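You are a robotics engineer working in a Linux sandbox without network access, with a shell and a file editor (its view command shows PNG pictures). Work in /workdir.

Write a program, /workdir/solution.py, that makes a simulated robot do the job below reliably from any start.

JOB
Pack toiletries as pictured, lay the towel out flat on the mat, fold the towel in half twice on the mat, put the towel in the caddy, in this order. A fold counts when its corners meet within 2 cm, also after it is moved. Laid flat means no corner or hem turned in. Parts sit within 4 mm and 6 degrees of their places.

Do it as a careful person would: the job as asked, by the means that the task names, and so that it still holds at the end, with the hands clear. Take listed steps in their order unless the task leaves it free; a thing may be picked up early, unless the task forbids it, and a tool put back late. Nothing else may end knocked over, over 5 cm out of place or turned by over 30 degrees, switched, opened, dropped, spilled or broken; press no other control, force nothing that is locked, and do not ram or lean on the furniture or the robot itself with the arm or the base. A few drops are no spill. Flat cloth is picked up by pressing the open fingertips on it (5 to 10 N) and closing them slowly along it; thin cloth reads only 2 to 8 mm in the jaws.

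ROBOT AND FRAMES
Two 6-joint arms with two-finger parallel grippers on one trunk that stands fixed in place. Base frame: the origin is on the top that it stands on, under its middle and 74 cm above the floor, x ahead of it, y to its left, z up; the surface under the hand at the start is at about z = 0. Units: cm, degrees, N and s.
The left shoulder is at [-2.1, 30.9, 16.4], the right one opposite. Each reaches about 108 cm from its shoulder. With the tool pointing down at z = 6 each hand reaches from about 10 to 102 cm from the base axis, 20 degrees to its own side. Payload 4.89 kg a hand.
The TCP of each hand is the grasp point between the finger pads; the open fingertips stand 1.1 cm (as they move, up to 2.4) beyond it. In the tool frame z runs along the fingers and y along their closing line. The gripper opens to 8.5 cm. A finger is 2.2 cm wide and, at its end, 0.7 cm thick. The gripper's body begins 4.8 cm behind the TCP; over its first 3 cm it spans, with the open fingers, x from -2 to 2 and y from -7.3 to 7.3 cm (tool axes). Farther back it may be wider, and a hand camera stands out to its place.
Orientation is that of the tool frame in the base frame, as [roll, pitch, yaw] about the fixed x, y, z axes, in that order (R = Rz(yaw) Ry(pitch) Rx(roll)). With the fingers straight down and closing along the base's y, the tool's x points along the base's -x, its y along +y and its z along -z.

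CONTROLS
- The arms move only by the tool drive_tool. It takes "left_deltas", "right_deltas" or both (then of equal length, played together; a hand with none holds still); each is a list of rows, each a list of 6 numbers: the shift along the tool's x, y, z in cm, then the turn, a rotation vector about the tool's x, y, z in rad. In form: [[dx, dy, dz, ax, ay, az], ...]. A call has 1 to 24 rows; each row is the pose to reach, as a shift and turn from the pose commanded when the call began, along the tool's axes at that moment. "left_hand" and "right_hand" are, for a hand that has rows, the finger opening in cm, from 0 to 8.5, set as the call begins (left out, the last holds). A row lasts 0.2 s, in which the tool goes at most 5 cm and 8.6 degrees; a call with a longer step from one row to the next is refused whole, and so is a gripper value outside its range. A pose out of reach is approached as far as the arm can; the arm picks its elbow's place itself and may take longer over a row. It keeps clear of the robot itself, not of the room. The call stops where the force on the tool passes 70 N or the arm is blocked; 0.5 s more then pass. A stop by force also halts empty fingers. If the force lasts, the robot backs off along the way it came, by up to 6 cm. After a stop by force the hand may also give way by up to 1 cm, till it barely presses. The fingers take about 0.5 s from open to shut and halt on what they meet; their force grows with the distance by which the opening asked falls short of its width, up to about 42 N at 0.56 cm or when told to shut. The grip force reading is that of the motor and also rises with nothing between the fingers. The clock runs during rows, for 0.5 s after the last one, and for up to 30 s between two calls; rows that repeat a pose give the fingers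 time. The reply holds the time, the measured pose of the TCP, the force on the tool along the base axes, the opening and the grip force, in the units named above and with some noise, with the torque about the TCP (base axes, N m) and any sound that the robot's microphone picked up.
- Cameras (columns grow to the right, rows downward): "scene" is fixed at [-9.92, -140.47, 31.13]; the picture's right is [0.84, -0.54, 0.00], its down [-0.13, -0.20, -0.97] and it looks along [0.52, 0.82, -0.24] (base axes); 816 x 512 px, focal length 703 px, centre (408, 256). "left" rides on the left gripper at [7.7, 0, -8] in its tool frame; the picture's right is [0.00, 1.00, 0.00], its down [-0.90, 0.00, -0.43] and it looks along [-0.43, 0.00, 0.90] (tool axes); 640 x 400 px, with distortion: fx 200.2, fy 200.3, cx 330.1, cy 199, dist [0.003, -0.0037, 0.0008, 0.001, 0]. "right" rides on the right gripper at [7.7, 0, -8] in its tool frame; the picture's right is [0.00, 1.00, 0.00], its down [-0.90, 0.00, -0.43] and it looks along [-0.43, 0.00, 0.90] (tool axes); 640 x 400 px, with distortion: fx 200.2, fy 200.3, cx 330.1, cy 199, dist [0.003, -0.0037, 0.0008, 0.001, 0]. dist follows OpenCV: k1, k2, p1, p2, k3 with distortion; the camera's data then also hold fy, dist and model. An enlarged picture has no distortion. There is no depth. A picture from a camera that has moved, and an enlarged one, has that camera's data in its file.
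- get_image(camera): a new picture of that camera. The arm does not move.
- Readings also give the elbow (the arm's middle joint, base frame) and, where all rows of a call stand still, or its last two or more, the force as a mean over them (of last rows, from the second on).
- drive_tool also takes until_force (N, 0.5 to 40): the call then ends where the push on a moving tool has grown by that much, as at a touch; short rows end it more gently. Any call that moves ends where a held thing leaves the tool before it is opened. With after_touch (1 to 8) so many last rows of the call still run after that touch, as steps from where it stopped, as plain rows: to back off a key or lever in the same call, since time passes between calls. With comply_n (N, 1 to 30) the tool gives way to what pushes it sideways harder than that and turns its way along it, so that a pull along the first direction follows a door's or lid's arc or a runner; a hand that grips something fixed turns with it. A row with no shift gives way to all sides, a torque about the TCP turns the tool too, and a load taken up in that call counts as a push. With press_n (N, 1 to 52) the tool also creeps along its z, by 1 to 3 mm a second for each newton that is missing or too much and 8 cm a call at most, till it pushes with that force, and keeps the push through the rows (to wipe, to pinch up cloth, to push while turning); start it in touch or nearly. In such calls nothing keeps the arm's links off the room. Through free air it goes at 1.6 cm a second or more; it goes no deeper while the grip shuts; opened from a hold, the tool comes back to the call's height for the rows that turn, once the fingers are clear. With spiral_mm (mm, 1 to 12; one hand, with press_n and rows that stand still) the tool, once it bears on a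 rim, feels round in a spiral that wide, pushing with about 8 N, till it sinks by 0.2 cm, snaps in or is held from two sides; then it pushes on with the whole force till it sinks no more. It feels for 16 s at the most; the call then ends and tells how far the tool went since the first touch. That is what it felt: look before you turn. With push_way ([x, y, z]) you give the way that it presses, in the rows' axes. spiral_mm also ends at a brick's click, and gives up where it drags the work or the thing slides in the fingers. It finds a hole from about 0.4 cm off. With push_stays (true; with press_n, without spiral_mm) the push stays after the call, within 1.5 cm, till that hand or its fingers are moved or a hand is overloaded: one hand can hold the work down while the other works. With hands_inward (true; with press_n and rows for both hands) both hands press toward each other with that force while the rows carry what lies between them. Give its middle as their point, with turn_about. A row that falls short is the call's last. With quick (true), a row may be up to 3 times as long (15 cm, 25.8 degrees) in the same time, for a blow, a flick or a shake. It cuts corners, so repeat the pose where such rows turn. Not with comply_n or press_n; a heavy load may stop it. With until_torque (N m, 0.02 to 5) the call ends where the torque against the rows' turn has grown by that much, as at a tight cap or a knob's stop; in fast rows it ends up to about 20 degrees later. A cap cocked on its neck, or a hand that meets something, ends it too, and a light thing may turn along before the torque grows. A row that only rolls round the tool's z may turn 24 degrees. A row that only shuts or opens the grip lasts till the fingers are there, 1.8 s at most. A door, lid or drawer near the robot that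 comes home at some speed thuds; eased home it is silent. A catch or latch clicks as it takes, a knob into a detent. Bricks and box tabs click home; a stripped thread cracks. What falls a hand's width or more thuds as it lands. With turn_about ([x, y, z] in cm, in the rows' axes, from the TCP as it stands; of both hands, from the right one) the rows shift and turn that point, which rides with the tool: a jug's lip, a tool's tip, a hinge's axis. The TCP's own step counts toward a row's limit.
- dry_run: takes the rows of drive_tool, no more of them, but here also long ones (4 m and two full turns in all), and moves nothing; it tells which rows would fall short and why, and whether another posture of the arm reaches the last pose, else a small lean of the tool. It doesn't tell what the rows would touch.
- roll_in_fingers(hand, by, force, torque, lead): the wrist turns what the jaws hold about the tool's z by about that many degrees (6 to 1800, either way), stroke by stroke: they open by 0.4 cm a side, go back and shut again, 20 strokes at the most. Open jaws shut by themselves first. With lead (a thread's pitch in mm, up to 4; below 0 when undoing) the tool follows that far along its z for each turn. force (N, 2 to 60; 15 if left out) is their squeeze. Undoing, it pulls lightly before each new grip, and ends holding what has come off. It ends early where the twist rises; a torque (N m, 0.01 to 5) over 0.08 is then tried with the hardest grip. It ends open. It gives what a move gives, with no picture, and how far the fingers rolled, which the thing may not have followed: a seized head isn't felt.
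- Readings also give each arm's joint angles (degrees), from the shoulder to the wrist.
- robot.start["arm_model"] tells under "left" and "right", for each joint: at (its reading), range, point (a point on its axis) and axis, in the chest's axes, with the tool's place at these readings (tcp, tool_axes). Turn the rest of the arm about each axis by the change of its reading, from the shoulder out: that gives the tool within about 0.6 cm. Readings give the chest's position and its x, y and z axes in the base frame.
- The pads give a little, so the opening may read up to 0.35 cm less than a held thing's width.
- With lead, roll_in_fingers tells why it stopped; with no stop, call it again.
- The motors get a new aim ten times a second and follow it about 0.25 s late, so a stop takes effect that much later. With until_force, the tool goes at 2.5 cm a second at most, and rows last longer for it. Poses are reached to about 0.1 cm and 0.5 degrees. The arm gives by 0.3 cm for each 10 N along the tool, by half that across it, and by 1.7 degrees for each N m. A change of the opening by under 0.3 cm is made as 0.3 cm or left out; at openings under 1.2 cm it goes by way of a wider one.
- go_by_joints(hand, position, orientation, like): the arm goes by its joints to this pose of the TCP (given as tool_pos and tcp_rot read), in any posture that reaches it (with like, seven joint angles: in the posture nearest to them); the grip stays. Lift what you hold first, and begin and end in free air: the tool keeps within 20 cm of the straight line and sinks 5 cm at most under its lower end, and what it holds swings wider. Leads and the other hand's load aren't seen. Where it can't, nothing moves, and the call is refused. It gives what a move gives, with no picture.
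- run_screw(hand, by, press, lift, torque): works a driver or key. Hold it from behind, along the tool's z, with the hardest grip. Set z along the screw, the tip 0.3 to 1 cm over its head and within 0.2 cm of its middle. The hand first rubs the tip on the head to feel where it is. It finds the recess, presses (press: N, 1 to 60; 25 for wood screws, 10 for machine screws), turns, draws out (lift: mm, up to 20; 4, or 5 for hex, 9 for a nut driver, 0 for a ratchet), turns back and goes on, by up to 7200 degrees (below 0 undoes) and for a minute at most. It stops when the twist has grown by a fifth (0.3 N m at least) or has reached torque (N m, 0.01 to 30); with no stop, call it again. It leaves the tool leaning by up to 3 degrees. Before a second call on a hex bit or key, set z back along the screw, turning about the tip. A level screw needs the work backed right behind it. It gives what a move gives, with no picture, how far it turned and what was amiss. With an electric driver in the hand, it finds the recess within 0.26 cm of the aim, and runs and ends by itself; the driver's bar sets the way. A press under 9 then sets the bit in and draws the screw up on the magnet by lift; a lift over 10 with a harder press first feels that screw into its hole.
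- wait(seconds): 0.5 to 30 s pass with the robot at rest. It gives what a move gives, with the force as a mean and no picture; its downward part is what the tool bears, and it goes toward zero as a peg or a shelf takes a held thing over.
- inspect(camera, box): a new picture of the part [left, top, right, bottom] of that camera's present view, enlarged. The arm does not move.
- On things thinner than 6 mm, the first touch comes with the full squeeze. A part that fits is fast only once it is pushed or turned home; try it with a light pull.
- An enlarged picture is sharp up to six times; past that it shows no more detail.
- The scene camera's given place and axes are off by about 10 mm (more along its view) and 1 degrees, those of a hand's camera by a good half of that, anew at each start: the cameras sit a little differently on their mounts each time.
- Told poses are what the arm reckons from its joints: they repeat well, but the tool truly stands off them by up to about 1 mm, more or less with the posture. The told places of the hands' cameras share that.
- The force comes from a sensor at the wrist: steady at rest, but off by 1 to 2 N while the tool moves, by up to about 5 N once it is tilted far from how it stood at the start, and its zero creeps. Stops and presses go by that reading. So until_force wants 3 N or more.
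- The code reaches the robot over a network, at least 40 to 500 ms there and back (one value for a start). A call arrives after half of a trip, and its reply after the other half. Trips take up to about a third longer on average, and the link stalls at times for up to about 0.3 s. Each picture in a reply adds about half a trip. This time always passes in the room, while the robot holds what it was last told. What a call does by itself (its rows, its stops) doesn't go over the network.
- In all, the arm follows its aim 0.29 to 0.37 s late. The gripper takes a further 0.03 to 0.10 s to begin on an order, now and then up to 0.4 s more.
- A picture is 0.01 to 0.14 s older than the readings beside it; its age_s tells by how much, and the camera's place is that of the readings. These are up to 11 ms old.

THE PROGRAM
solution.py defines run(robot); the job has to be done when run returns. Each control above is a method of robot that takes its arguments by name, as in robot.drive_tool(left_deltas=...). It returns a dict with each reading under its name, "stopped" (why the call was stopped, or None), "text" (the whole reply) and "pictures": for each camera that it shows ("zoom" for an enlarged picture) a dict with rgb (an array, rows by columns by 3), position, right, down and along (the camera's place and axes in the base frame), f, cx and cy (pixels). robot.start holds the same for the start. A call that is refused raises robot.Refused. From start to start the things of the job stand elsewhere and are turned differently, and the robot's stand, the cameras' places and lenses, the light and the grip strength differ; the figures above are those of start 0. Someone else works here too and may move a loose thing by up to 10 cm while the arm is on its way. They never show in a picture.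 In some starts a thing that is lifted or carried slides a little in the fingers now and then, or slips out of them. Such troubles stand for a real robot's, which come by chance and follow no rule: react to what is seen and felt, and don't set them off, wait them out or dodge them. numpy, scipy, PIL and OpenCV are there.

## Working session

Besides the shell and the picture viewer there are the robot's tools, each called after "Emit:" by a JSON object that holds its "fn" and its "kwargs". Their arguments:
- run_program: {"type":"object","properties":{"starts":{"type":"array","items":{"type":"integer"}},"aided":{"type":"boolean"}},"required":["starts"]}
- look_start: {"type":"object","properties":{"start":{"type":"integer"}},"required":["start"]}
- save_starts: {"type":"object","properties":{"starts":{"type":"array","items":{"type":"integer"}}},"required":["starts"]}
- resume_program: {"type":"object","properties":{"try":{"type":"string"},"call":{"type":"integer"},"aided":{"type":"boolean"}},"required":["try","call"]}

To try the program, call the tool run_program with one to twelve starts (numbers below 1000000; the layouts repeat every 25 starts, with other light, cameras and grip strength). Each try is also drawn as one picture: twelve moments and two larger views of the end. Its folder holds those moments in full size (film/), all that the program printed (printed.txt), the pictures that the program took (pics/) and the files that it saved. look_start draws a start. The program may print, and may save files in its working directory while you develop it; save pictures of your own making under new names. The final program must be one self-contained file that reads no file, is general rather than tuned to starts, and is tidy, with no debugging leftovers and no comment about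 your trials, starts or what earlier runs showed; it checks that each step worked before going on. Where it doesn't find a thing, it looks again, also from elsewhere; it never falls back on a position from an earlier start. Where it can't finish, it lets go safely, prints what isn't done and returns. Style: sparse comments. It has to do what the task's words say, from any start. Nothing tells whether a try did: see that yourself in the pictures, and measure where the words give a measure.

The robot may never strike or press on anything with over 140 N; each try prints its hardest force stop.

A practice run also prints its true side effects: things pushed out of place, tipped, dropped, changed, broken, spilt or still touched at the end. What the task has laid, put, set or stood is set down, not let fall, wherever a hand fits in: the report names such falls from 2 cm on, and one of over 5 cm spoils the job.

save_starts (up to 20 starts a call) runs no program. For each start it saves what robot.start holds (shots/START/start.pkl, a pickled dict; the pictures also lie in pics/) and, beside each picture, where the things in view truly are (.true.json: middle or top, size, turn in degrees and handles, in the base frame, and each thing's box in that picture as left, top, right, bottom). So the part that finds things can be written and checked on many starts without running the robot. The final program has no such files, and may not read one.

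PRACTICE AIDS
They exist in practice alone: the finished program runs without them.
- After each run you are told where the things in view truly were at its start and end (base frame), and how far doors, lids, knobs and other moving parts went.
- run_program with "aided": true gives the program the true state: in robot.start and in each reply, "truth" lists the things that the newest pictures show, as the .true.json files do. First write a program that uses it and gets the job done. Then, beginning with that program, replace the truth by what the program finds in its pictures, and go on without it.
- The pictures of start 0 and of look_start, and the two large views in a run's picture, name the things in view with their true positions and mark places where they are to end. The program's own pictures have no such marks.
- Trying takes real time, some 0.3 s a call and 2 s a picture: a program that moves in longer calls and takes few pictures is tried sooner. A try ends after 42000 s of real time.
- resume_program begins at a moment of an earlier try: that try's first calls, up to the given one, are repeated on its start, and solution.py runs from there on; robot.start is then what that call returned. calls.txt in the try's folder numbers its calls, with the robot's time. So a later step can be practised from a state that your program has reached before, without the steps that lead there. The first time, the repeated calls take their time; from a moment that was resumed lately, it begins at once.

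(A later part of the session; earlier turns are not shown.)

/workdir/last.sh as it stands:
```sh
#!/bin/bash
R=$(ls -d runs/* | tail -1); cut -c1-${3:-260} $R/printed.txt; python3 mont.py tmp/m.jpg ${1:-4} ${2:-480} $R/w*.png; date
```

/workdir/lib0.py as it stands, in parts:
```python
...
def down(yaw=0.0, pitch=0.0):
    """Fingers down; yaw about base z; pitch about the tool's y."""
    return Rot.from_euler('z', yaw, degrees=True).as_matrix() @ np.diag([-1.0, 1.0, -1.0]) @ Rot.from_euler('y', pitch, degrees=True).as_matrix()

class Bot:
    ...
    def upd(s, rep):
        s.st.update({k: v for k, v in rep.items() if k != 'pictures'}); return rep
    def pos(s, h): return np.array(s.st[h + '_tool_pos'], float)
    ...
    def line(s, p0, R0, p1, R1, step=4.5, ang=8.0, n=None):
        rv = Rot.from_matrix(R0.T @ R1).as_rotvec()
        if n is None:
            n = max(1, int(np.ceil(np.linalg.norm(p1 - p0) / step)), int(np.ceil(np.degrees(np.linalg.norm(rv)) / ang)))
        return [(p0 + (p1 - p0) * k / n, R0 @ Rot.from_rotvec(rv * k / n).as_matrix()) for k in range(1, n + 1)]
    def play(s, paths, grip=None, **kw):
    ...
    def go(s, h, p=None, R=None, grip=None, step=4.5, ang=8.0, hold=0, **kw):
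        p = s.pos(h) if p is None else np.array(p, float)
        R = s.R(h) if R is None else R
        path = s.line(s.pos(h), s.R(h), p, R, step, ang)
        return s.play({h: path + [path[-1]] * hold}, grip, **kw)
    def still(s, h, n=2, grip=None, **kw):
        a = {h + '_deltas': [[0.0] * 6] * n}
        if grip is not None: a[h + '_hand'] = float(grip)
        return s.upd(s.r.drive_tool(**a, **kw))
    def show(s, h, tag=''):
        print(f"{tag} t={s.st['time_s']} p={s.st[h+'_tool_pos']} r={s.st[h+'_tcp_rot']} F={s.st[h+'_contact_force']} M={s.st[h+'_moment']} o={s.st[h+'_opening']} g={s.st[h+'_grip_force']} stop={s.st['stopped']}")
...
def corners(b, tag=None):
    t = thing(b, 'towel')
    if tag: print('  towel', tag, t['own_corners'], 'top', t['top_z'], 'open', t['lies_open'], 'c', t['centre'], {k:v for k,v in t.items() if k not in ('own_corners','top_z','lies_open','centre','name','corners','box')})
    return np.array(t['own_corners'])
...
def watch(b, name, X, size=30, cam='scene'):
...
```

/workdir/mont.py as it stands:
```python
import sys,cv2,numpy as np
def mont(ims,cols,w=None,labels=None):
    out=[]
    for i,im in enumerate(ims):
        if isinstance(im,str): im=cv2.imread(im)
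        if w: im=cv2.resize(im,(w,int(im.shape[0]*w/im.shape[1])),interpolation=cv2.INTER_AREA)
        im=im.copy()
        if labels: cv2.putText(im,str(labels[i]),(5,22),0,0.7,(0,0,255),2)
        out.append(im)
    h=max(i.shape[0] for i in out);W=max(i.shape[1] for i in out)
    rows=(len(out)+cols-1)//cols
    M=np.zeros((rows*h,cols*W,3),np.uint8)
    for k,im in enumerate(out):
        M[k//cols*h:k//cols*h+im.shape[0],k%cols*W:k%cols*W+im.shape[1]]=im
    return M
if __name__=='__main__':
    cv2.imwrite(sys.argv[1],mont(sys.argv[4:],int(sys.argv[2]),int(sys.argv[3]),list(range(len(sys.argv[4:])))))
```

```bash
cd /workdir && ./last.sh
```

```text
  towel start [[20.4, 43.8, 0.5], [18.2, -0.3, 0.4], [45.7, -2.5, 0.4], [47.0, 40.6, 0.1]] top 1.3 open 1.0 c [33.2, 20.2, 0.4] {}
touch t=11.9 p=[32.05, 1.6, 2.75] r=[179.9, -0.1, 180.0] F=[-1.4, -0.4, 3.2] M=[0.06, -0.19, -0.01] o=4.0 g=0.3 stop=stopped in row 6 (right hand): the force on the tool changed by as much as was asked; the commanded pose now lies on the row's line, as far alo
shut t=16.3 p=[32.06, 1.58, 2.9] r=[179.9, 0.5, 180.0] F=[0.7, -0.6, 6.0] M=[0.02, -0.13, 0.04] o=0.4 g=36.1 stop=None
 0.4
right_grip_force: 36.1
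right_joint angles: [43.9, 18.2, 0.0, 121.1, 139.8, 90.2, 43.9]
right_elbow: [15.09, -32.31, 56.78]
right joints allow a turn about the tool's z of: [130.0, -210.0]
chest position: [0.01, -0.01, 16.39]
chest axes: [[1.0, 0.0, 0.0001], [0.0, 1.0, 0.0], [-0.0001, 0.0, 1.0]]
  towel shut [[20.4, 42.7, 0.8], [19.1, -1.4, 0.4], [44.6, -3.1, 0.4], [47.0, 40.6, 0.1]] top 1.7 open 0.99 c [33.2, 19.4, 0.5] {}
lift t=18.5 p=[32.02, 1.56, 4.67] r=[179.9, -0.1, -179.9] F=[-0.3, 0.8, -0.6] M=[-0.04, -0.05, 0.02] o=0.4 g=36.1 stop=None
  towel lift [[20.4, 42.7, 0.8], [19.2, -1.4, 0.4], [44.2, -3.1, 0.4], [47.0, 40.6, 0.1]] top 3.4 open 0.98 c [33.2, 19.4, 0.6] {}
drag t=23.1 p=[37.98, -11.48, 4.64] r=[-179.9, -0.1, 179.8] F=[-0.2, 0.9, 0.4] M=[-0.06, -0.01, 0.05] o=0.4 g=35.9 stop=None
  towel drag [[20.7, 27.8, 0.5], [25.8, -16.0, 0.5], [50.9, -13.6, 0.4], [47.6, 29.5, 0.4]] top 3.3 open 0.96 c [36.4, 6.5, 0.6] {}
  towel rel [[20.7, 27.8, 0.5], [25.2, -16.0, 0.4], [51.4, -13.3, 0.4], [47.6, 29.5, 0.4]] top 1.4 open 0.98 c [36.4, 6.5, 0.5] {}
touch t=34.3 p=[38.33, -12.13, 2.76] r=[-179.9, 0.0, 179.8] F=[-1.4, 0.6, 2.7] M=[-0.11, -0.13, -0.01] o=4.0 g=0.0 stop=stopped in row 6 (right hand): the force on the tool changed by as much as was asked; the commanded pose now lies on the row's line, as far 
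shut t=38.8 p=[38.33, -12.09, 2.87] r=[179.7, 0.2, -179.7] F=[0.7, -0.6, 6.5] M=[-0.02, -0.04, 0.0] o=0.44 g=36.0 stop=None
g: 0.44
right_grip_force: 36.0
right_joint angles: [24.9, 10.8, 0.0, 131.8, 142.9, 89.8, 24.7]
right_elbow: [12.9, -38.0, 58.2]
right joints allow a turn about the tool's z of: [150.0, -200.0]
chest position: [0.01, -0.01, 16.39]
chest axes: [[1.0, 0.0, 0.0001], [0.0, 1.0, 0.0], [-0.0001, 0.0, 1.0]]
arc t=43.2 p=[38.05, -9.52, 9.2] r=[-179.9, -0.3, 179.8] F=[0.5, 0.3, -0.9] M=[0.0, 0.05, 0.02] o=0.44 g=35.3 stop=None
  towel arc [[21.1, 26.8, 0.5], [29.7, -15.5, 0.4], [45.6, -14.1, 0.4], [48.1, 28.0, 0.4]] top 8.2 open 0.88 c [36.5, 5.8, 1.3] {}
arc t=46.0 p=[37.23, -2.48, 14.31] r=[-179.9, -0.1, 179.9] F=[-0.3, 0.1, 1.2] M=[0.04, -0.07, 0.03] o=0.4 g=36.1 stop=None
  towel arc [[21.1, 26.8, 0.5], [36.7, -5.5, 3.4], [38.3, -6.9, 5.3], [48.1, 28.0, 0.4]] top 13.4 open 0.73 c [36.4, 7.4, 2.6] {}
arc t=48.8 p=[36.23, 7.0, 16.39] r=[-179.8, -0.1, 179.9] F=[-0.1, 0.2, 0.0] M=[-0.01, -0.03, 0.04] o=0.4 g=35.3 stop=None
  towel arc [[21.1, 26.8, 0.5], [37.7, 2.4, 6.5], [41.8, 3.6, 5.9], [48.1, 28.0, 0.4]] top 15.4 open 0.56 c [36.0, 10.9, 3.4] {}
arc t=51.6 p=[35.24, 16.53, 14.97] r=[179.8, 0.3, -179.9] F=[-0.7, 0.3, -0.1] M=[-0.03, -0.11, 0.05] o=0.4 g=35.9 stop=None
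  towel arc [[21.1, 26.8, 0.5], [35.8, 10.4, 5.6], [42.1, 12.3, 5.5], [48.1, 28.0, 0.4]] top 14.0 open 0.49 c [35.7, 14.8, 3.1] {}
arc t=54.1 p=[34.64, 21.61, 12.25] r=[-179.8, -0.2, -179.9] F=[-0.1, -0.2, -0.3] M=[0.03, -0.04, 0.03] o=0.44 g=35.5 stop=None
  towel arc [[21.1, 26.8, 0.5], [35.4, 14.3, 4.1], [44.5, 18.7, 3.9], [48.1, 28.0, 0.4]] top 11.3 open 0.46 c [35.6, 16.8, 2.3] {}
arc t=55.9 p=[34.65, 21.59, 12.26] r=[-179.8, -0.2, -179.9] F=[-0.3, -0.4, -0.2] M=[0.07, -0.07, 0.03] o=0.44 g=35.9 stop=None
  towel arc [[21.1, 26.8, 0.5], [35.4, 14.3, 4.1], [44.8, 18.9, 4.2], [48.1, 28.0, 0.4]] top 11.3 open 0.46 c [35.6, 16.8, 2.3] {}
  towel rel [[21.1, 26.8, 0.5], [35.2, 15.0, 3.0], [46.6, 18.3, 1.6], [48.1, 28.0, 0.4]] top 6.3 open 0.46 c [35.6, 16.8, 1.1] {}
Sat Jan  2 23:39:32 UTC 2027
```

View /workdir/tmp/m.jpg

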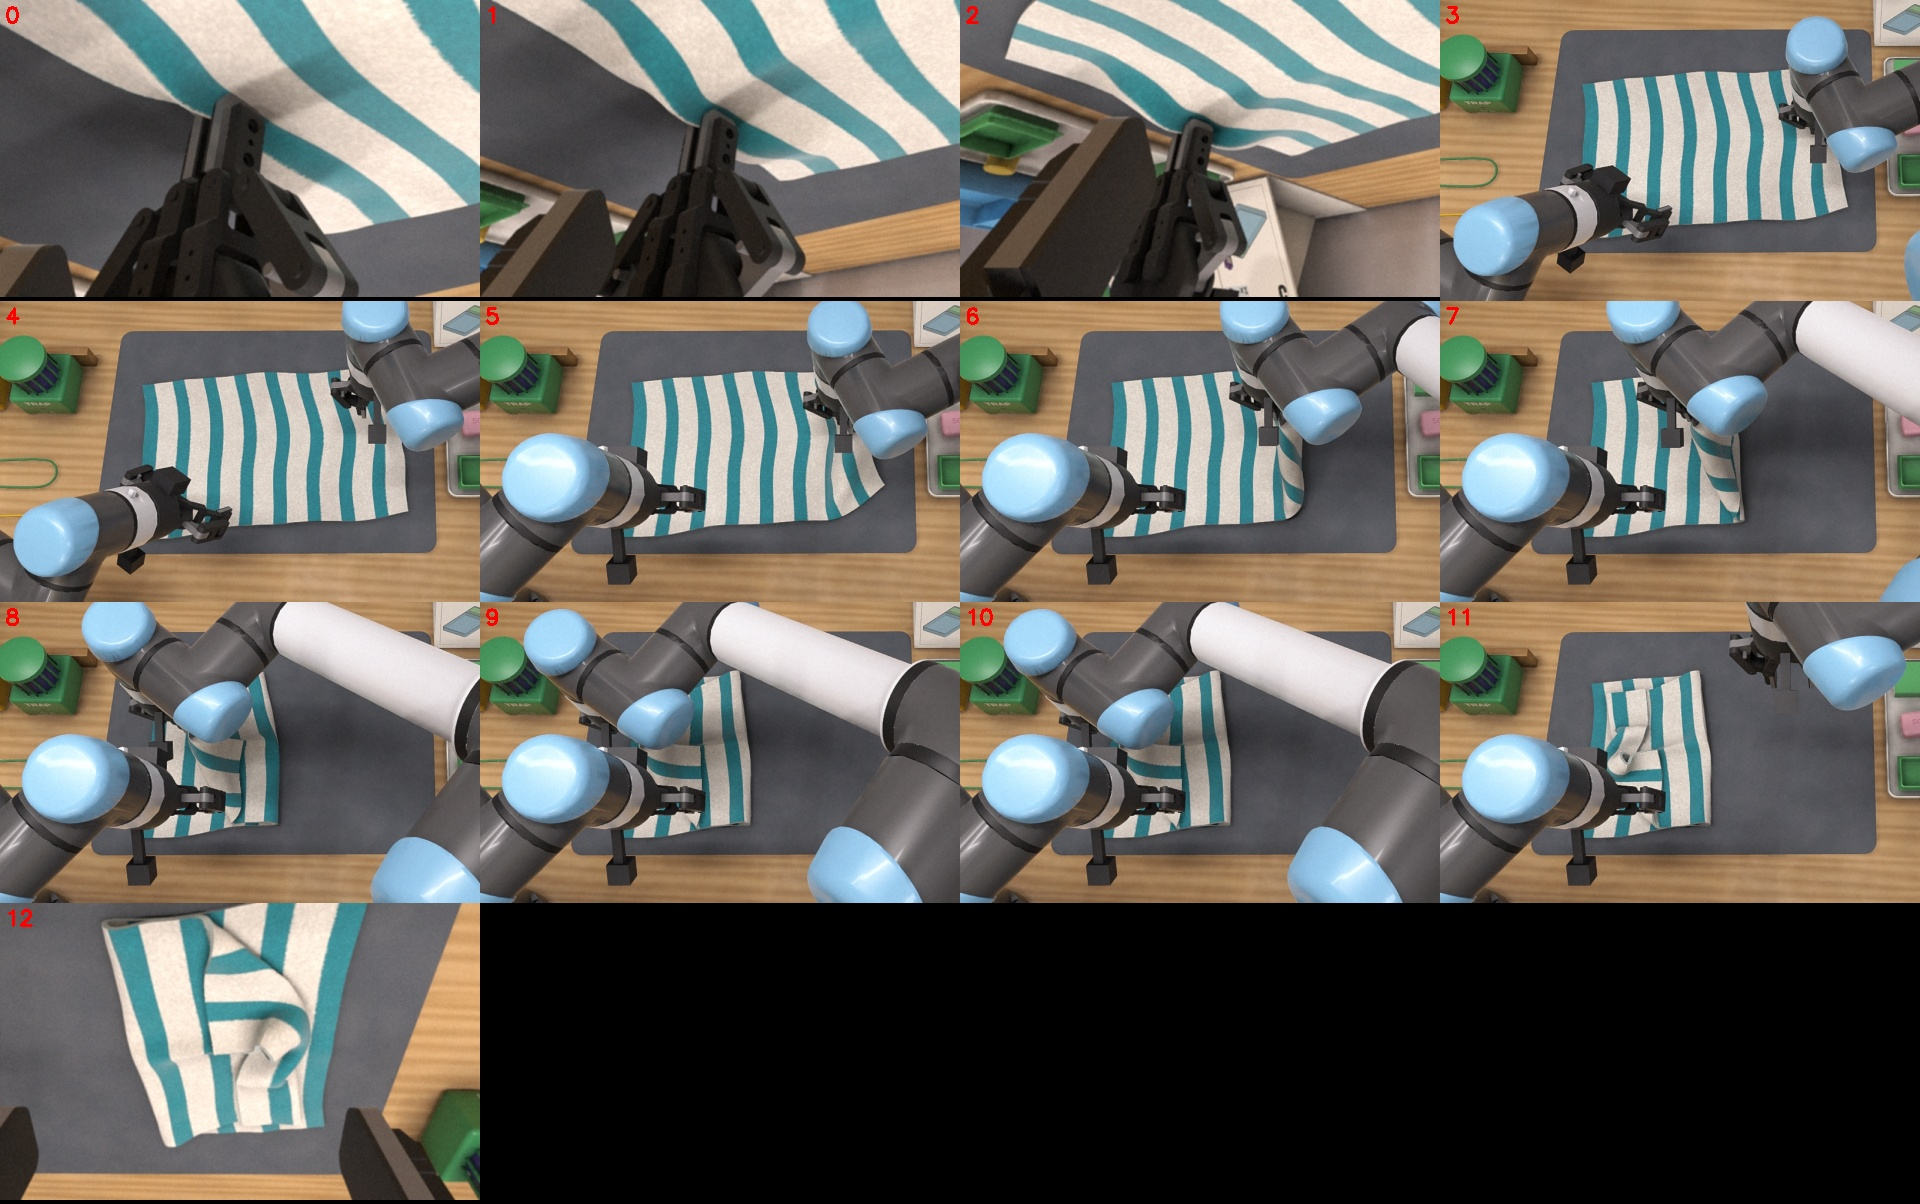

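```bash
cd /workdir && cat >> lib0.py <<'E'

_log = open('log.txt', 'w')
import builtins
def print(*a): builtins.print(*a, file=_log, flush=True)
E
sed -i 's/stop={s.st\[.stopped.\]}/stop={str(s.st["stopped"])[:110]}/; s/print(f"{tag} t=\(.*\)")$/print(f"""{tag} t=\1""")/' lib0.py
cat > last.sh <<'E'
#!/bin/bash
R=$(ls -d runs/* | tail -1); cut -c1-${3:-200} $R/log.txt; python3 mont.py tmp/m.jpg ${1:-4} ${2:-480} $R/w*.png; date
E
cat > exp1.py <<'E'
def pinch(b, h, xy, R, op=4.0, f=7):
    b.go(h, [*xy, 4], R, grip=op)
    b.go(h, [*xy, 1], R, step=0.4, until_force=4)
    b.still(h, 4, grip=0, press_n=f); b.show(h, 'shut')
def run(robot):
    b = Bot(robot)
    c = corners(b, 'start')
    b.go('left', [40, 40, 30], down(0))
    R = down(0)
    m = (c[1] + c[2]) / 2
    b.go('right', [*m[:2], 12], R)
    for off, op, fr in [(0, 3, .08), (1, 3, .92), (0.3, 5, .08), (2, 3, .92), (0.3, 2, .08)]:
        c = corners(b)
        m = c[1] + (c[2] - c[1]) * fr
        print(off, op)
        pinch(b, 'right', m[:2] + [0, off], R, op)
        watch(b, 'shut', b.pos('right') - [0, 0, 1.5], 5, 'right')
        corners(b, 'shut')
        p = b.pos('right')
        b.go('right', p + [0, 2, 6], R, step=1.5); b.show('right', 'lift')
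        watch(b, 'lift', b.pos('right') - [0, 0, 1.5], 5, 'right')
        corners(b, 'lift')
        b.go('right', p + [0, -1, 0.5], R, step=1.5)
        b.still('right', 1, grip=4)
        b.go('right', b.pos('right') + [0, 0, 4], R)
        watch(b, 'rel', p - [0, 0, 2], 7, 'right')
        corners(b, 'rel')
E
cat lib0.py exp1.py > solution.py; python3 -c "import ast;ast.parse(open('solution.py').read())"
```

```text
(no output)
```

Emit:
{"fn": "run_program", "kwargs": {"starts": [4], "aided": true}}

```text
start 4: the program ran to its end; ended at 82 s after 52 calls; force stops 0; side effects: none; picture: runs/006_start4/film.png
truly, at the start (base frame, cm): caddy middle [35.3, -51.2, 1.6], turned -92.0 degrees; soap dish middle [31.5, -28.5, 1.3], turned -90.0 degrees; pink soap middle [40.0, -28.5, 1.6], turned -85.0 degrees; travel shampoo middle [46.0, -36.6, 5.1], turned 0.0 degrees; soap dish lid middle [48.3, -28.5, 1.5], turned -90.0 degrees; shampoo cap middle [35.0, -36.6, 1.3], turned 90.0 degrees; towel middle [33.2, 20.2, 0.4], its own corners [[20.4, 43.8, 0.5], [18.2, -0.3, 0.4], [45.7, -2.5, 0.4], [47.0, 40.6, 0.1]], 100% lying open; mat top [38.5, 7.0, 0.2], turned -90.0 degrees; caddy top [30.6, -51.0, 0.4], turned -92.0 degrees; caddy leaflet middle [64.6, -42.0, 13.3], turned -90.0 degrees; white toiletry tray middle [40.0, -31.0, 0.6], turned -90.0 degrees
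truly, at the end (base frame, cm): caddy middle [35.3, -51.2, 1.6], turned -92.0 degrees; soap dish middle [31.5, -28.5, 1.3], turned -90.0 degrees; pink soap middle [40.0, -28.5, 1.6], turned -85.0 degrees; travel shampoo middle [46.0, -36.6, 5.1], turned 0.0 degrees; soap dish lid middle [48.3, -28.5, 1.5], turned -90.0 degrees; shampoo cap middle [35.0, -36.6, 1.3], turned 90.0 degrees; towel middle [33.0, 17.7, 0.4], its own corners [[19.7, 39.2, 0.3], [18.3, -2.8, 0.9], [44.9, -3.6, 0.4], [47.2, 38.9, 0.3]], 98% lying open; mat top [38.5, 7.0, 0.2], turned -90.0 degrees; mosquito trap middle [46.8, 44.6, 6.8], turned -91.0 degrees; emergency lantern middle [47.3, 56.4, 7.5], turned -90.0 degrees; green lead middle [32.0, 53.8, 0.2]; white toiletry tray middle [40.0, -31.0, 0.6], turned -90.0 degrees; yellow lead middle [22.5, 50.3, 0.2]
```

```bash
cd /workdir && ./last.sh 3 420
```

```text
  towel start [[20.4, 43.8, 0.5], [18.2, -0.3, 0.4], [45.7, -2.5, 0.4], [47.0, 40.6, 0.1]] top 1.3 open 1.0 c [33.2, 20.2, 0.4] {}
0 3
shut t=12.9 p=[20.44, -0.4, 2.82] r=[179.6, 0.1, -179.9] F=[-1.4, 0.0, 6.2] M=[-0.07, -0.09, 0.0] o=0.0 g=27.3 stop=None
  towel shut [[20.1, 43.0, 0.7], [18.2, -0.5, 0.3], [45.7, -2.7, 0.4], [47.0, 40.6, 0.1]] top 1.3 open 1.0 c [33.1, 19.8, 0.4] {}
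lift t=15.5 p=[20.41, 1.51, 8.63] r=[-179.9, -0.2, 179.7] F=[-0.9, 0.4, 0.0] M=[-0.07, -0.13, -0.01] o=0.0 g=27.5 stop=None
  towel lift [[20.1, 43.0, 0.7], [18.2, -0.9, 0.6], [45.7, -2.7, 0.4], [47.0, 40.6, 0.1]] top 1.3 open 1.0 c [33.1, 19.8, 0.4] {}
  towel rel [[20.1, 43.0, 0.7], [18.2, -0.9, 0.6], [45.7, -2.7, 0.4], [47.0, 40.6, 0.1]] top 1.3 open 1.0 c [33.1, 19.8, 0.4] {}
1 3
shut t=28.0 p=[43.55, -1.49, 2.81] r=[180.0, -0.1, -179.8] F=[-1.3, 0.2, 6.6] M=[-0.09, -0.02, 0.02] o=0.0 g=28.9 stop=None
  towel shut [[20.1, 43.0, 0.7], [18.2, -0.9, 0.6], [45.7, -2.3, 0.3], [47.0, 40.6, 0.1]] top 1.3 open 1.0 c [33.1, 19.7, 0.4] {}
lift t=30.6 p=[43.46, 0.49, 8.53] r=[-180.0, 0.4, 179.7] F=[-0.5, 0.7, 0.4] M=[-0.11, -0.07, -0.01] o=0.0 g=28.6 stop=None
  towel lift [[20.1, 43.0, 0.7], [18.2, -0.9, 0.6], [45.5, -2.7, 0.4], [47.0, 40.6, 0.1]] top 1.3 open 1.0 c [33.1, 19.7, 0.4] {}
  towel rel [[20.1, 43.0, 0.7], [18.2, -0.9, 0.6], [45.5, -2.7, 0.4], [47.0, 40.6, 0.1]] top 1.3 open 1.0 c [33.1, 19.7, 0.4] {}
0.3 5
shut t=42.8 p=[20.48, -0.67, 3.18] r=[179.9, 0.0, -179.8] F=[0.2, 2.7, 7.5] M=[-0.01, -0.13, 0.04] o=0.36 g=35.8 stop=None
  towel shut [[19.6, 40.2, 0.6], [19.4, -0.7, 1.9], [44.3, -3.0, 0.4], [47.0, 40.6, 0.1]] top 1.9 open 0.96 c [32.7, 18.5, 0.4] {}
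lift t=45.4 p=[20.42, 1.23, 8.82] r=[-179.8, -0.1, 179.9] F=[-0.4, 0.3, -0.5] M=[-0.04, -0.12, 0.03] o=0.36 g=35.8 stop=None
  towel lift [[19.6, 40.3, 0.6], [19.4, 1.2, 7.6], [43.0, -3.1, 0.4], [47.0, 40.6, 0.1]] top 7.6 open 0.94 c [32.5, 18.8, 0.9] {}
  towel rel [[19.6, 39.2, 0.3], [18.3, -2.5, 1.3], [44.5, -3.1, 0.4], [47.0, 40.6, 0.1]] top 1.3 open 0.96 c [32.8, 18.2, 0.4] {}
2 3
shut t=57.4 p=[42.45, -0.99, 2.85] r=[-179.9, -0.2, -179.9] F=[-1.7, 1.8, 7.6] M=[-0.01, -0.01, -0.01] o=0.72 g=29.8 stop=None
  towel shut [[19.6, 39.2, 0.3], [18.3, -2.5, 1.3], [44.4, -1.2, 0.3], [46.9, 40.5, 0.1]] top 1.5 open 0.95 c [32.8, 18.2, 0.4] {}
lift t=59.9 p=[42.39, 0.93, 8.63] r=[179.8, -0.1, -180.0] F=[-1.4, 0.4, -0.5] M=[-0.07, -0.2, -0.02] o=0.28 g=36.2 stop=None
  towel lift [[19.6, 39.2, 0.3], [18.9, -2.9, 1.2], [44.4, 0.7, 5.7], [46.9, 40.5, 0.1]] top 7.2 open 0.93 c [33.0, 18.3, 0.7] {}
  towel rel [[19.7, 39.2, 0.3], [18.6, -2.8, 1.3], [44.9, -3.6, 0.4], [47.2, 38.9, 0.3]] top 1.5 open 0.98 c [33.0, 17.7, 0.4] {}
0.3 2
shut t=73.3 p=[20.7, -2.42, 2.82] r=[-179.9, -0.3, -179.9] F=[-0.8, -1.4, 6.4] M=[0.02, 0.04, -0.01] o=0.0 g=29.3 stop=None
  towel shut [[19.7, 39.2, 0.3], [18.5, -2.7, 0.4], [44.9, -3.6, 0.4], [47.2, 38.9, 0.3]] top 1.5 open 0.98 c [33.0, 17.7, 0.4] {}
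lift t=75.9 p=[20.73, -0.53, 8.63] r=[-180.0, 0.3, -179.9] F=[-0.6, 0.3, 0.6] M=[-0.06, -0.1, -0.02] o=0.0 g=29.3 stop=None
  towel lift [[19.7, 39.2, 0.3], [18.3, -2.8, 0.9], [44.9, -3.6, 0.4], [47.2, 38.9, 0.3]] top 1.5 open 0.98 c [33.0, 17.7, 0.4] {}
  towel rel [[19.7, 39.2, 0.3], [18.3, -2.8, 0.9], [44.9, -3.6, 0.4], [47.2, 38.9, 0.3]] top 1.5 open 0.98 c [33.0, 17.7, 0.4] {}
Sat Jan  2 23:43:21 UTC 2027
```

View /workdir/tmp/m.jpg

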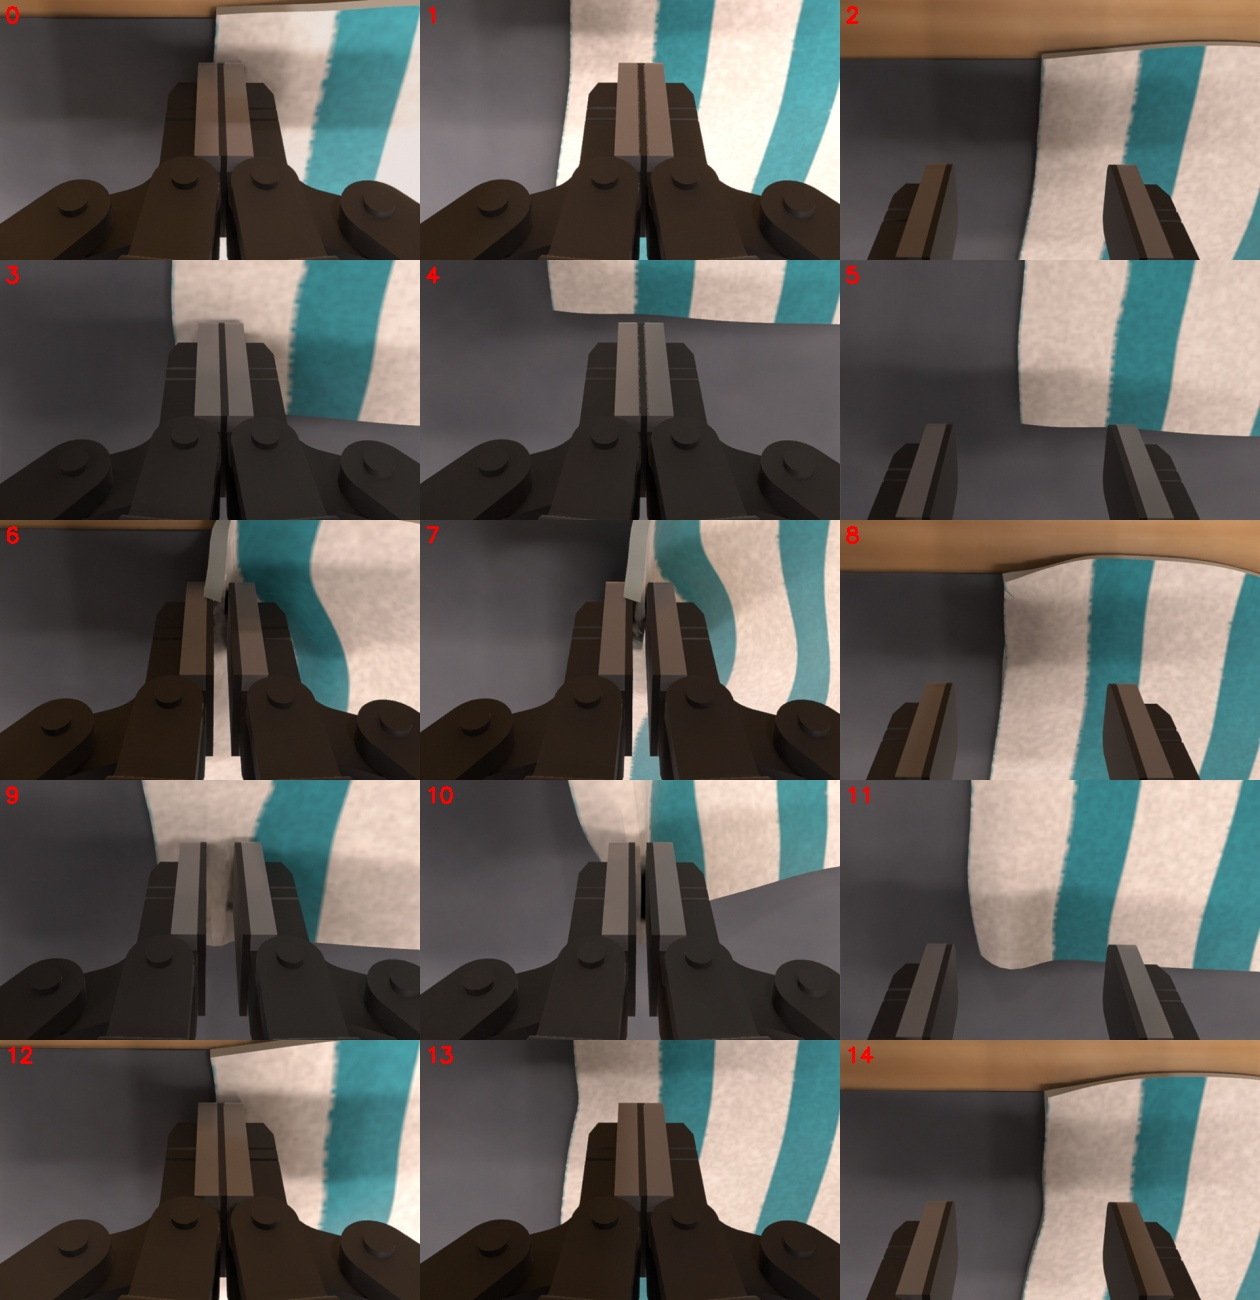

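```bash
cd /workdir && cat >> lib0.py <<'E'

def unit(v): v = np.asarray(v, float); return v / np.linalg.norm(v)
def go2(b, T, grip=None, step=4.5, **kw):
    n = max(len(b.line(b.pos(h), b.R(h), np.array(p, float), R, step)) for h, (p, R) in T.items())
    return b.play({h: b.line(b.pos(h), b.R(h), np.array(p, float), R, n=n) for h, (p, R) in T.items()}, grip, **kw)
def pinch(b, h, xy, R, op=5.0, f=7, z0=3.6):
    b.go(h, [*xy, z0], R, grip=op)
    b.go(h, [*xy, 1], R, step=0.4, until_force=4); z = b.pos(h)[2]
    b.still(h, 2, grip=0, press_n=f); b.show(h, f'shut (touch {z})')
E
cat > exp1.py <<'E'
def run(robot):
    b = Bot(robot)
    c = corners(b, 'start')
    R = down(0)
    m = c[1] + (c[2] - c[1]) * .85
    go2(b, {'left': ([45, 36, 25], down(-90)), 'right': ([*m[:2], 10], R)})
    pinch(b, 'right', m[:2] + [0, 0.7], R)
    p = b.pos('right')
    b.go('right', p + [0, 0, 1], R, step=2)
    b.go('right', p + [7, -10.5, 0.7], R, step=2)
    corners(b, 'drag')
    b.still('right', 1, grip=4)
    b.go('right', b.pos('right') + [0, 0, 7], R)
    watch(b, 'rel', [38, 7, 0], 35)
    c = corners(b, 'rel')
    u = unit((c[3] - c[2])[:2]); v = np.array([u[1], -u[0]]); yaw = np.degrees(np.arctan2(v[1], v[0]))
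    G = {'left': c[3, :2] - 2.5 * u - .7 * v, 'right': c[2, :2] + 2.5 * u - .7 * v}
    RR = {'left': down(yaw - 90), 'right': down(yaw + 90)}
    go2(b, {h: ([*G[h], 8], RR[h]) for h in G}, grip=5)
    for h in G: pinch(b, h, G[h], RR[h]); corners(b, 'shut')
    for h in G: watch(b, 'shut', b.pos(h) - [0, 0, 1.5], 5, h)
    c = corners(b)
    E = {'left': c[0, :2] - 2.5 * u + 1.5 * v, 'right': c[1, :2] + 2.5 * u + 1.5 * v}
    P0 = {h: b.pos(h) for h in G}
    for k in range(1, 4):
        paths = {h: [(P0[h] + ([*E[h], 3.6] - P0[h]) * (1 - np.cos(a)) / 2 + [0, 0, 9 * np.sin(a)], RR[h]) for a in np.linspace(k - 1, k, 7)[1:] / 3 * np.pi] for h in G}
        b.play(paths); b.show('right', 'arc'); b.show('left')
        watch(b, 'arc', [38, 7, 0], 35)
        corners(b, 'arc')
    for h in G: watch(b, 'end', b.pos(h) - [0, 0, 1.5], 8, h)
    b.upd(robot.drive_tool(left_deltas=[[0]*6], right_deltas=[[0]*6], left_hand=4, right_hand=4))
    corners(b, 'open')
    go2(b, {h: (b.pos(h) + [0, 0, 8], RR[h]) for h in G}, step=2.5)
    for h in G: watch(b, 'rel', [*E[h], 0], 14, h)
    corners(b, 'rel')
    go2(b, {h: (b.pos(h) + [10, 14 if h == 'left' else -14, 12], down(0)) for h in G})
    watch(b, 'rel', [38, 7, 0], 35)
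E
cat lib0.py exp1.py > solution.py; python3 -c "import ast;ast.parse(open('solution.py').read())"
```

```text
(no output)
```

Emit:
{"fn": "run_program", "kwargs": {"starts": [4], "aided": true}}

```text
start 4: the program ran to its end; ended at 52 s after 32 calls; force stops 0; side effects: none; picture: runs/007_start4/film.png
truly, at the start (base frame, cm): caddy middle [35.3, -51.2, 1.6], turned -92.0 degrees; soap dish middle [31.5, -28.5, 1.3], turned -90.0 degrees; pink soap middle [40.0, -28.5, 1.6], turned -85.0 degrees; travel shampoo middle [46.0, -36.6, 5.1], turned 0.0 degrees; soap dish lid middle [48.3, -28.5, 1.5], turned -90.0 degrees; shampoo cap middle [35.0, -36.6, 1.3], turned 90.0 degrees; towel middle [33.2, 20.2, 0.4], its own corners [[20.4, 43.8, 0.5], [18.2, -0.3, 0.4], [45.7, -2.5, 0.4], [47.0, 40.6, 0.1]], 100% lying open; mat top [38.5, 7.0, 0.2], turned -90.0 degrees; caddy top [30.6, -51.0, 0.4], turned -92.0 degrees; caddy leaflet middle [64.6, -42.0, 13.3], turned -90.0 degrees; white toiletry tray middle [40.0, -31.0, 0.6], turned -90.0 degrees
truly, at the end (base frame, cm): caddy middle [35.3, -51.2, 1.6], turned -92.0 degrees; soap dish middle [31.5, -28.5, 1.3], turned -90.0 degrees; pink soap middle [40.0, -28.5, 1.6], turned -85.0 degrees; travel shampoo middle [46.0, -36.6, 5.1], turned 0.0 degrees; soap dish lid middle [48.3, -28.5, 1.5], turned -90.0 degrees; shampoo cap middle [35.0, -36.6, 1.3], turned 90.0 degrees; towel middle [33.0, 8.0, 0.9], its own corners [[27.3, 30.4, 0.5], [28.4, -13.6, 0.5], [31.6, -13.0, 2.7], [30.6, 29.3, 4.0]], 46% lying open; mat top [38.5, 7.0, 0.2], turned -90.0 degrees; caddy top [30.6, -51.0, 0.4], turned -92.0 degrees; mosquito trap middle [46.8, 44.5, 6.8], turned -91.0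 degrees; emergency lantern middle [47.3, 56.4, 7.5], turned -90.0 degrees; white toiletry tray middle [40.0, -31.0, 0.6], turned -90.0 degrees; green lead middle [32.0, 53.8, 0.2]; yellow lead middle [22.5, 50.3, 0.2]; caddy leaflet middle [64.6, -42.0, 13.3], turned -90.0 degrees; charging chart middle [63.8, 79.0, 18.7], turned -90.0 degrees
```

```bash
cd /workdir && ./last.sh 4 450
```

```text
  towel start [[20.4, 43.8, 0.5], [18.2, -0.3, 0.4], [45.7, -2.5, 0.4], [47.0, 40.6, 0.1]] top 1.3 open 1.0 c [33.2, 20.2, 0.4] {}
shut (touch 2.51) t=9.8 p=[41.67, -1.38, 2.83] r=[179.9, 0.2, 179.8] F=[0.0, 2.8, 5.6] M=[-0.05, -0.13, 0.01] o=0.4 g=35.6 stop=None
  towel drag [[25.0, 30.6, 0.5], [25.6, -13.5, 0.4], [52.1, -13.2, 1.4], [52.3, 28.9, 0.4]] top 2.5 open 1.0 c [39.1, 7.6, 0.5] {}
  towel rel [[25.0, 30.6, 0.5], [25.5, -13.5, 0.4], [52.6, -14.1, 0.4], [52.3, 28.9, 0.4]] top 1.1 open 1.0 c [39.1, 7.6, 0.4] {}
shut (touch 2.62) t=25.6 p=[51.67, 26.4, 2.9] r=[-179.9, -0.3, 90.4] F=[-1.7, -0.2, 7.7] M=[-0.04, 0.09, 0.0] o=0.4 g=35.5 stop=None
  towel shut [[27.5, 31.4, 0.5], [25.3, -12.7, 0.4], [52.6, -14.1, 0.4], [51.7, 28.4, 0.4]] top 2.2 open 0.99 c [39.9, 8.0, 0.5] {}
shut (touch 2.56) t=30.8 p=[51.89, -11.56, 2.79] r=[-179.9, -0.2, -89.7] F=[-1.9, 0.0, 6.9] M=[-0.08, -0.16, -0.04] o=0.4 g=36.2 stop=None
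  towel shut [[27.5, 30.5, 0.5], [28.1, -13.6, 0.4], [52.3, -13.8, 0.4], [51.7, 28.4, 0.5]] top 2.2 open 0.95 c [41.0, 7.6, 0.5] {}
arc t=34.1 p=[46.32, -11.55, 10.57] r=[-179.8, 0.3, -89.2] F=[0.1, 0.9, 0.0] M=[-0.09, 0.01, -0.05] o=0.4 g=36.0 stop=None
 t=34.1 p=[46.0, 26.82, 10.81] r=[180.0, 0.2, 90.4] F=[0.4, -0.3, -0.3] M=[0.0, 0.05, 0.01] o=0.36 g=36.0 stop=None
  towel arc [[27.5, 30.5, 0.5], [28.1, -13.6, 0.4], [46.8, -13.8, 7.9], [46.1, 28.8, 8.4]] top 9.8 open 0.74 c [39.5, 7.6, 2.5] {}
arc t=37.2 p=[35.19, -11.14, 11.24] r=[179.6, -0.2, -89.8] F=[0.1, 2.5, -0.2] M=[-0.18, 0.01, -0.03] o=0.4 g=35.5 stop=None
 t=37.2 p=[34.68, 27.6, 11.24] r=[-180.0, -0.2, 90.4] F=[0.2, -1.1, -0.1] M=[-0.04, 0.02, 0.02] o=0.36 g=35.5 stop=None
  towel arc [[27.4, 30.5, 0.5], [28.1, -13.6, 0.4], [35.6, -13.4, 8.6], [34.8, 29.5, 8.8]] top 10.4 open 0.52 c [35.1, 7.9, 3.0] {}
arc t=40.0 p=[29.67, -10.95, 4.12] r=[-179.5, 0.7, -89.4] F=[-0.2, 3.4, 13.6] M=[0.09, -0.07, -0.03] o=0.4 g=35.9 stop=None
 t=40.0 p=[28.99, 27.92, 3.78] r=[179.9, -0.2, 90.4] F=[0.6, -1.8, 1.8] M=[-0.06, 0.02, 0.03] o=0.36 g=35.8 stop=None
  towel arc [[27.3, 30.5, 0.5], [28.2, -13.6, 0.4], [30.1, -13.2, 1.4], [29.0, 29.9, 1.4]] top 3.0 open 0.45 c [32.9, 8.0, 1.0] {}
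  towel open [[27.3, 30.4, 0.5], [28.4, -13.6, 0.5], [31.6, -13.0, 2.7], [30.4, 29.2, 4.1]] top 4.1 open 0.46 c [33.0, 8.0, 0.9] {}
  towel rel [[27.3, 30.4, 0.5], [28.4, -13.6, 0.5], [31.6, -13.0, 2.7], [30.7, 29.3, 3.9]] top 3.9 open 0.46 c [33.0, 8.0, 0.9] {}
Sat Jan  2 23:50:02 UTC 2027
```

View /workdir/tmp/m.jpg

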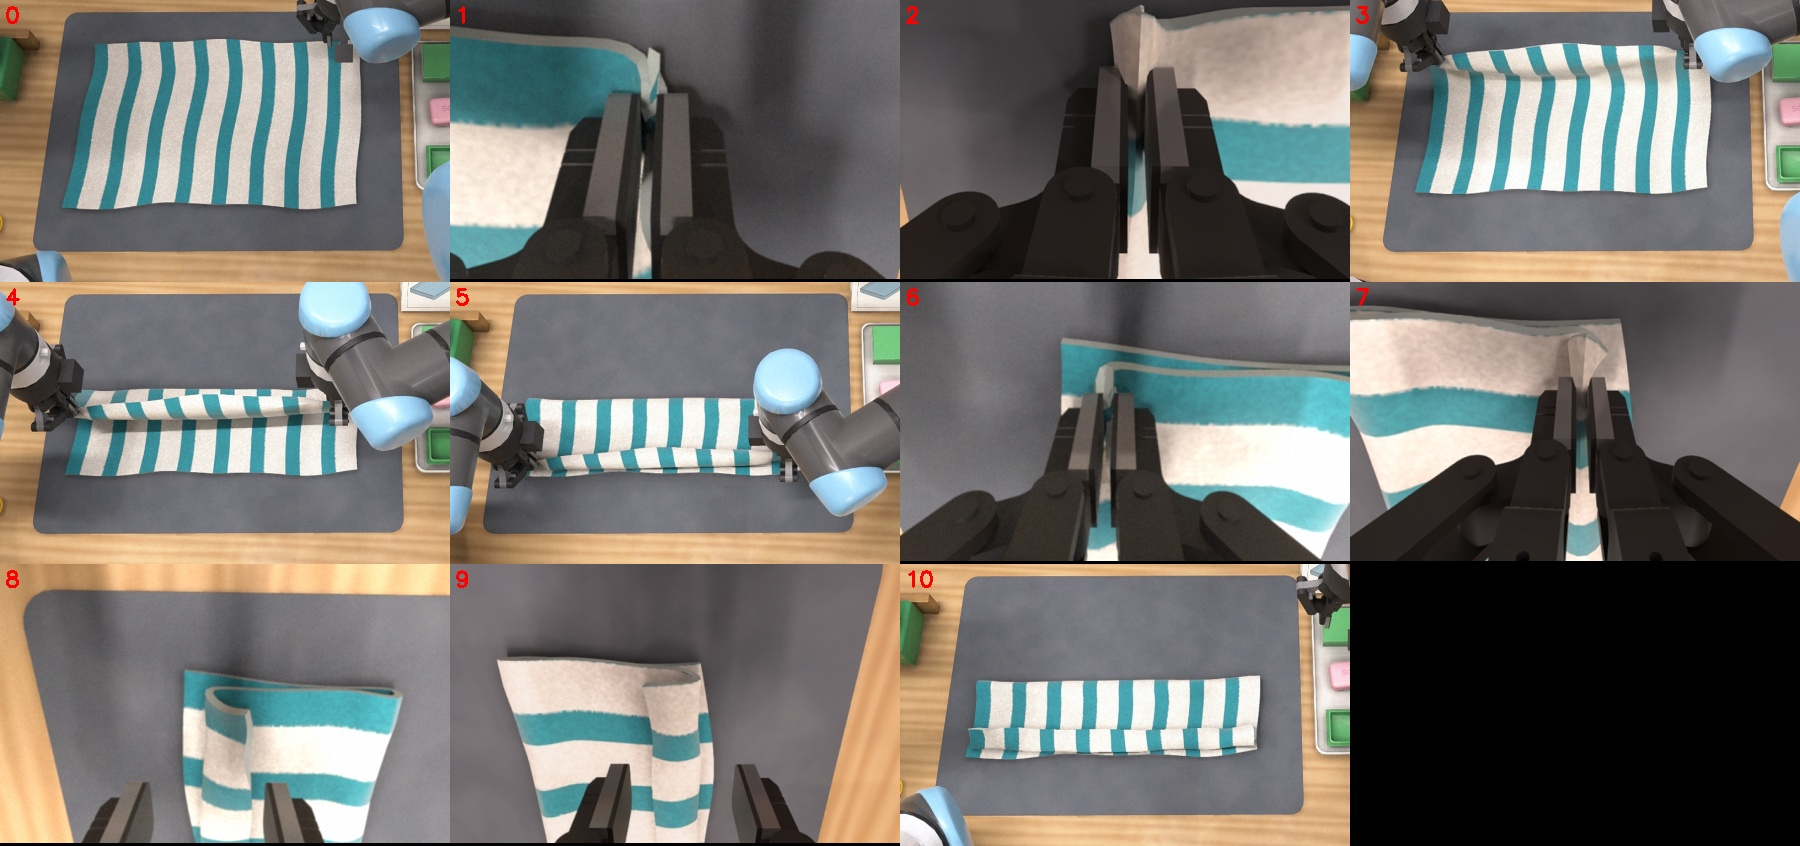

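```bash
cd /workdir && tr '\n' ';' < runs/007_start4/calls.txt; cat > exp1.py <<'E'
def run(robot):
    b = Bot(robot)
    G = ['left', 'right']
    b.upd(robot.drive_tool(left_deltas=[[0]*6], right_deltas=[[0]*6], left_hand=5, right_hand=5))
    robot.start['pictures'] = {c: robot.get_image(camera=c)['pictures'][c] for c in ['scene', 'left', 'right']}
    c = corners(b, 'open')
    RR = {h: b.R(h) for h in G}
    for k in range(3):
        go2(b, {h: (b.pos(h) + [-2.5, 0, 0], RR[h]) for h in G}, step=1)
        corners(b, 'sweep')
        for h in G: watch(b, 'rel', b.pos(h) + [2, 0, -2], 10, h)
        watch(b, 'rel', [38, 7, 0], 35)
    go2(b, {h: (b.pos(h) + [0, 0, 8], RR[h]) for h in G}, step=2.5)
    corners(b, 'rel')
E
cat lib0.py exp1.py > solution.py
```

```text
1 3.5 s drive_tool;2 5.6 s drive_tool;3 7.6 s drive_tool;4 9.8 s drive_tool;5 11.0 s drive_tool;6 13.4 s drive_tool;7 15.1 s drive_tool;8 16.4 s drive_tool;9 16.8 s inspect;10 20.4 s drive_tool;11 21.6 s drive_tool;12 23.6 s drive_tool;13 25.6 s drive_tool;14 26.8 s drive_tool;15 28.8 s drive_tool;16 30.8 s drive_tool;17 31.1 s inspect;18 31.7 s inspect;19 34.1 s drive_tool;20 34.5 s inspect;21 37.2 s drive_tool;22 37.6 s inspect;23 40.0 s drive_tool;24 40.4 s inspect;25 41.0 s inspect;26 41.6 s inspect;27 44.8 s drive_tool;28 46.6 s drive_tool;29 46.9 s inspect;30 47.5 s inspect;31 51.1 s drive_tool;32 51.5 s inspect;
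```

Emit:
{"fn": "resume_program", "kwargs": {"try": "007_start4", "call": 23, "aided": true}}

```text
start 4: the program ran to its end; ended at 56 s after 17 calls; force stops 0; side effects: none; picture: runs/008_start4/film.png
truly, at the start (base frame, cm): caddy middle [35.3, -51.2, 1.6], turned -92.0 degrees; soap dish middle [31.5, -28.5, 1.3], turned -90.0 degrees; pink soap middle [40.0, -28.5, 1.6], turned -85.0 degrees; travel shampoo middle [46.0, -36.6, 5.1], turned 0.0 degrees; soap dish lid middle [48.3, -28.5, 1.5], turned -90.0 degrees; shampoo cap middle [35.0, -36.6, 1.3], turned 90.0 degrees; towel middle [33.2, 20.2, 0.4], its own corners [[20.4, 43.8, 0.5], [18.2, -0.3, 0.4], [45.7, -2.5, 0.4], [47.0, 40.6, 0.1]], 100% lying open; mat top [38.5, 7.0, 0.2], turned -90.0 degrees; caddy top [30.6, -51.0, 0.4], turned -92.0 degrees; caddy leaflet middle [64.6, -42.0, 13.3], turned -90.0 degrees; white toiletry tray middle [40.0, -31.0, 0.6], turned -90.0 degrees
truly, at the end (base frame, cm): caddy middle [35.3, -51.2, 1.6], turned -92.0 degrees; soap dish middle [31.5, -28.5, 1.3], turned -90.0 degrees; pink soap middle [40.0, -28.5, 1.6], turned -85.0 degrees; travel shampoo middle [46.0, -36.6, 5.1], turned 0.0 degrees; soap dish lid middle [48.3, -28.5, 1.5], turned -90.0 degrees; towel middle [32.5, 8.0, 0.8], its own corners [[27.2, 30.4, 0.4], [28.4, -13.6, 0.4], [24.8, -13.2, 0.4], [25.2, 29.8, 0.5]], 55% lying open; mat top [38.5, 7.0, 0.2], turned -90.0 degrees; yellow lead middle [22.5, 50.3, 0.2]; mosquito trap middle [46.8, 44.5, 6.8], turned -91.0 degrees; white toiletry tray middle [40.0, -31.0, 0.6], turned -90.0 degrees; emergency lantern middle [47.3, 56.4, 7.5], turned -90.0 degrees
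```

```bash
cd /workdir && ./last.sh 3 450
```

```text
  towel open [[27.3, 30.4, 0.5], [28.4, -13.6, 0.5], [31.7, -13.0, 2.6], [30.7, 29.3, 3.9]] top 3.9 open 0.46 c [33.1, 8.0, 0.9] {}
  towel sweep [[27.3, 30.4, 0.5], [28.4, -13.6, 0.4], [24.8, -13.2, 0.4], [27.6, 29.5, 4.3]] top 4.3 open 0.52 c [32.5, 8.0, 0.9] {}
  towel sweep [[27.2, 30.4, 0.4], [28.4, -13.6, 0.4], [24.8, -13.2, 0.4], [25.2, 29.8, 0.5]] top 2.1 open 0.55 c [32.5, 8.0, 0.8] {}
  towel sweep [[27.2, 30.4, 0.4], [28.4, -13.6, 0.4], [24.8, -13.2, 0.4], [25.2, 29.8, 0.5]] top 2.1 open 0.55 c [32.5, 8.0, 0.8] {}
  towel rel [[27.2, 30.4, 0.4], [28.4, -13.6, 0.4], [24.8, -13.2, 0.4], [25.2, 29.8, 0.5]] top 2.1 open 0.55 c [32.5, 8.0, 0.8] {}
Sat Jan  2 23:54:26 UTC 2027
```

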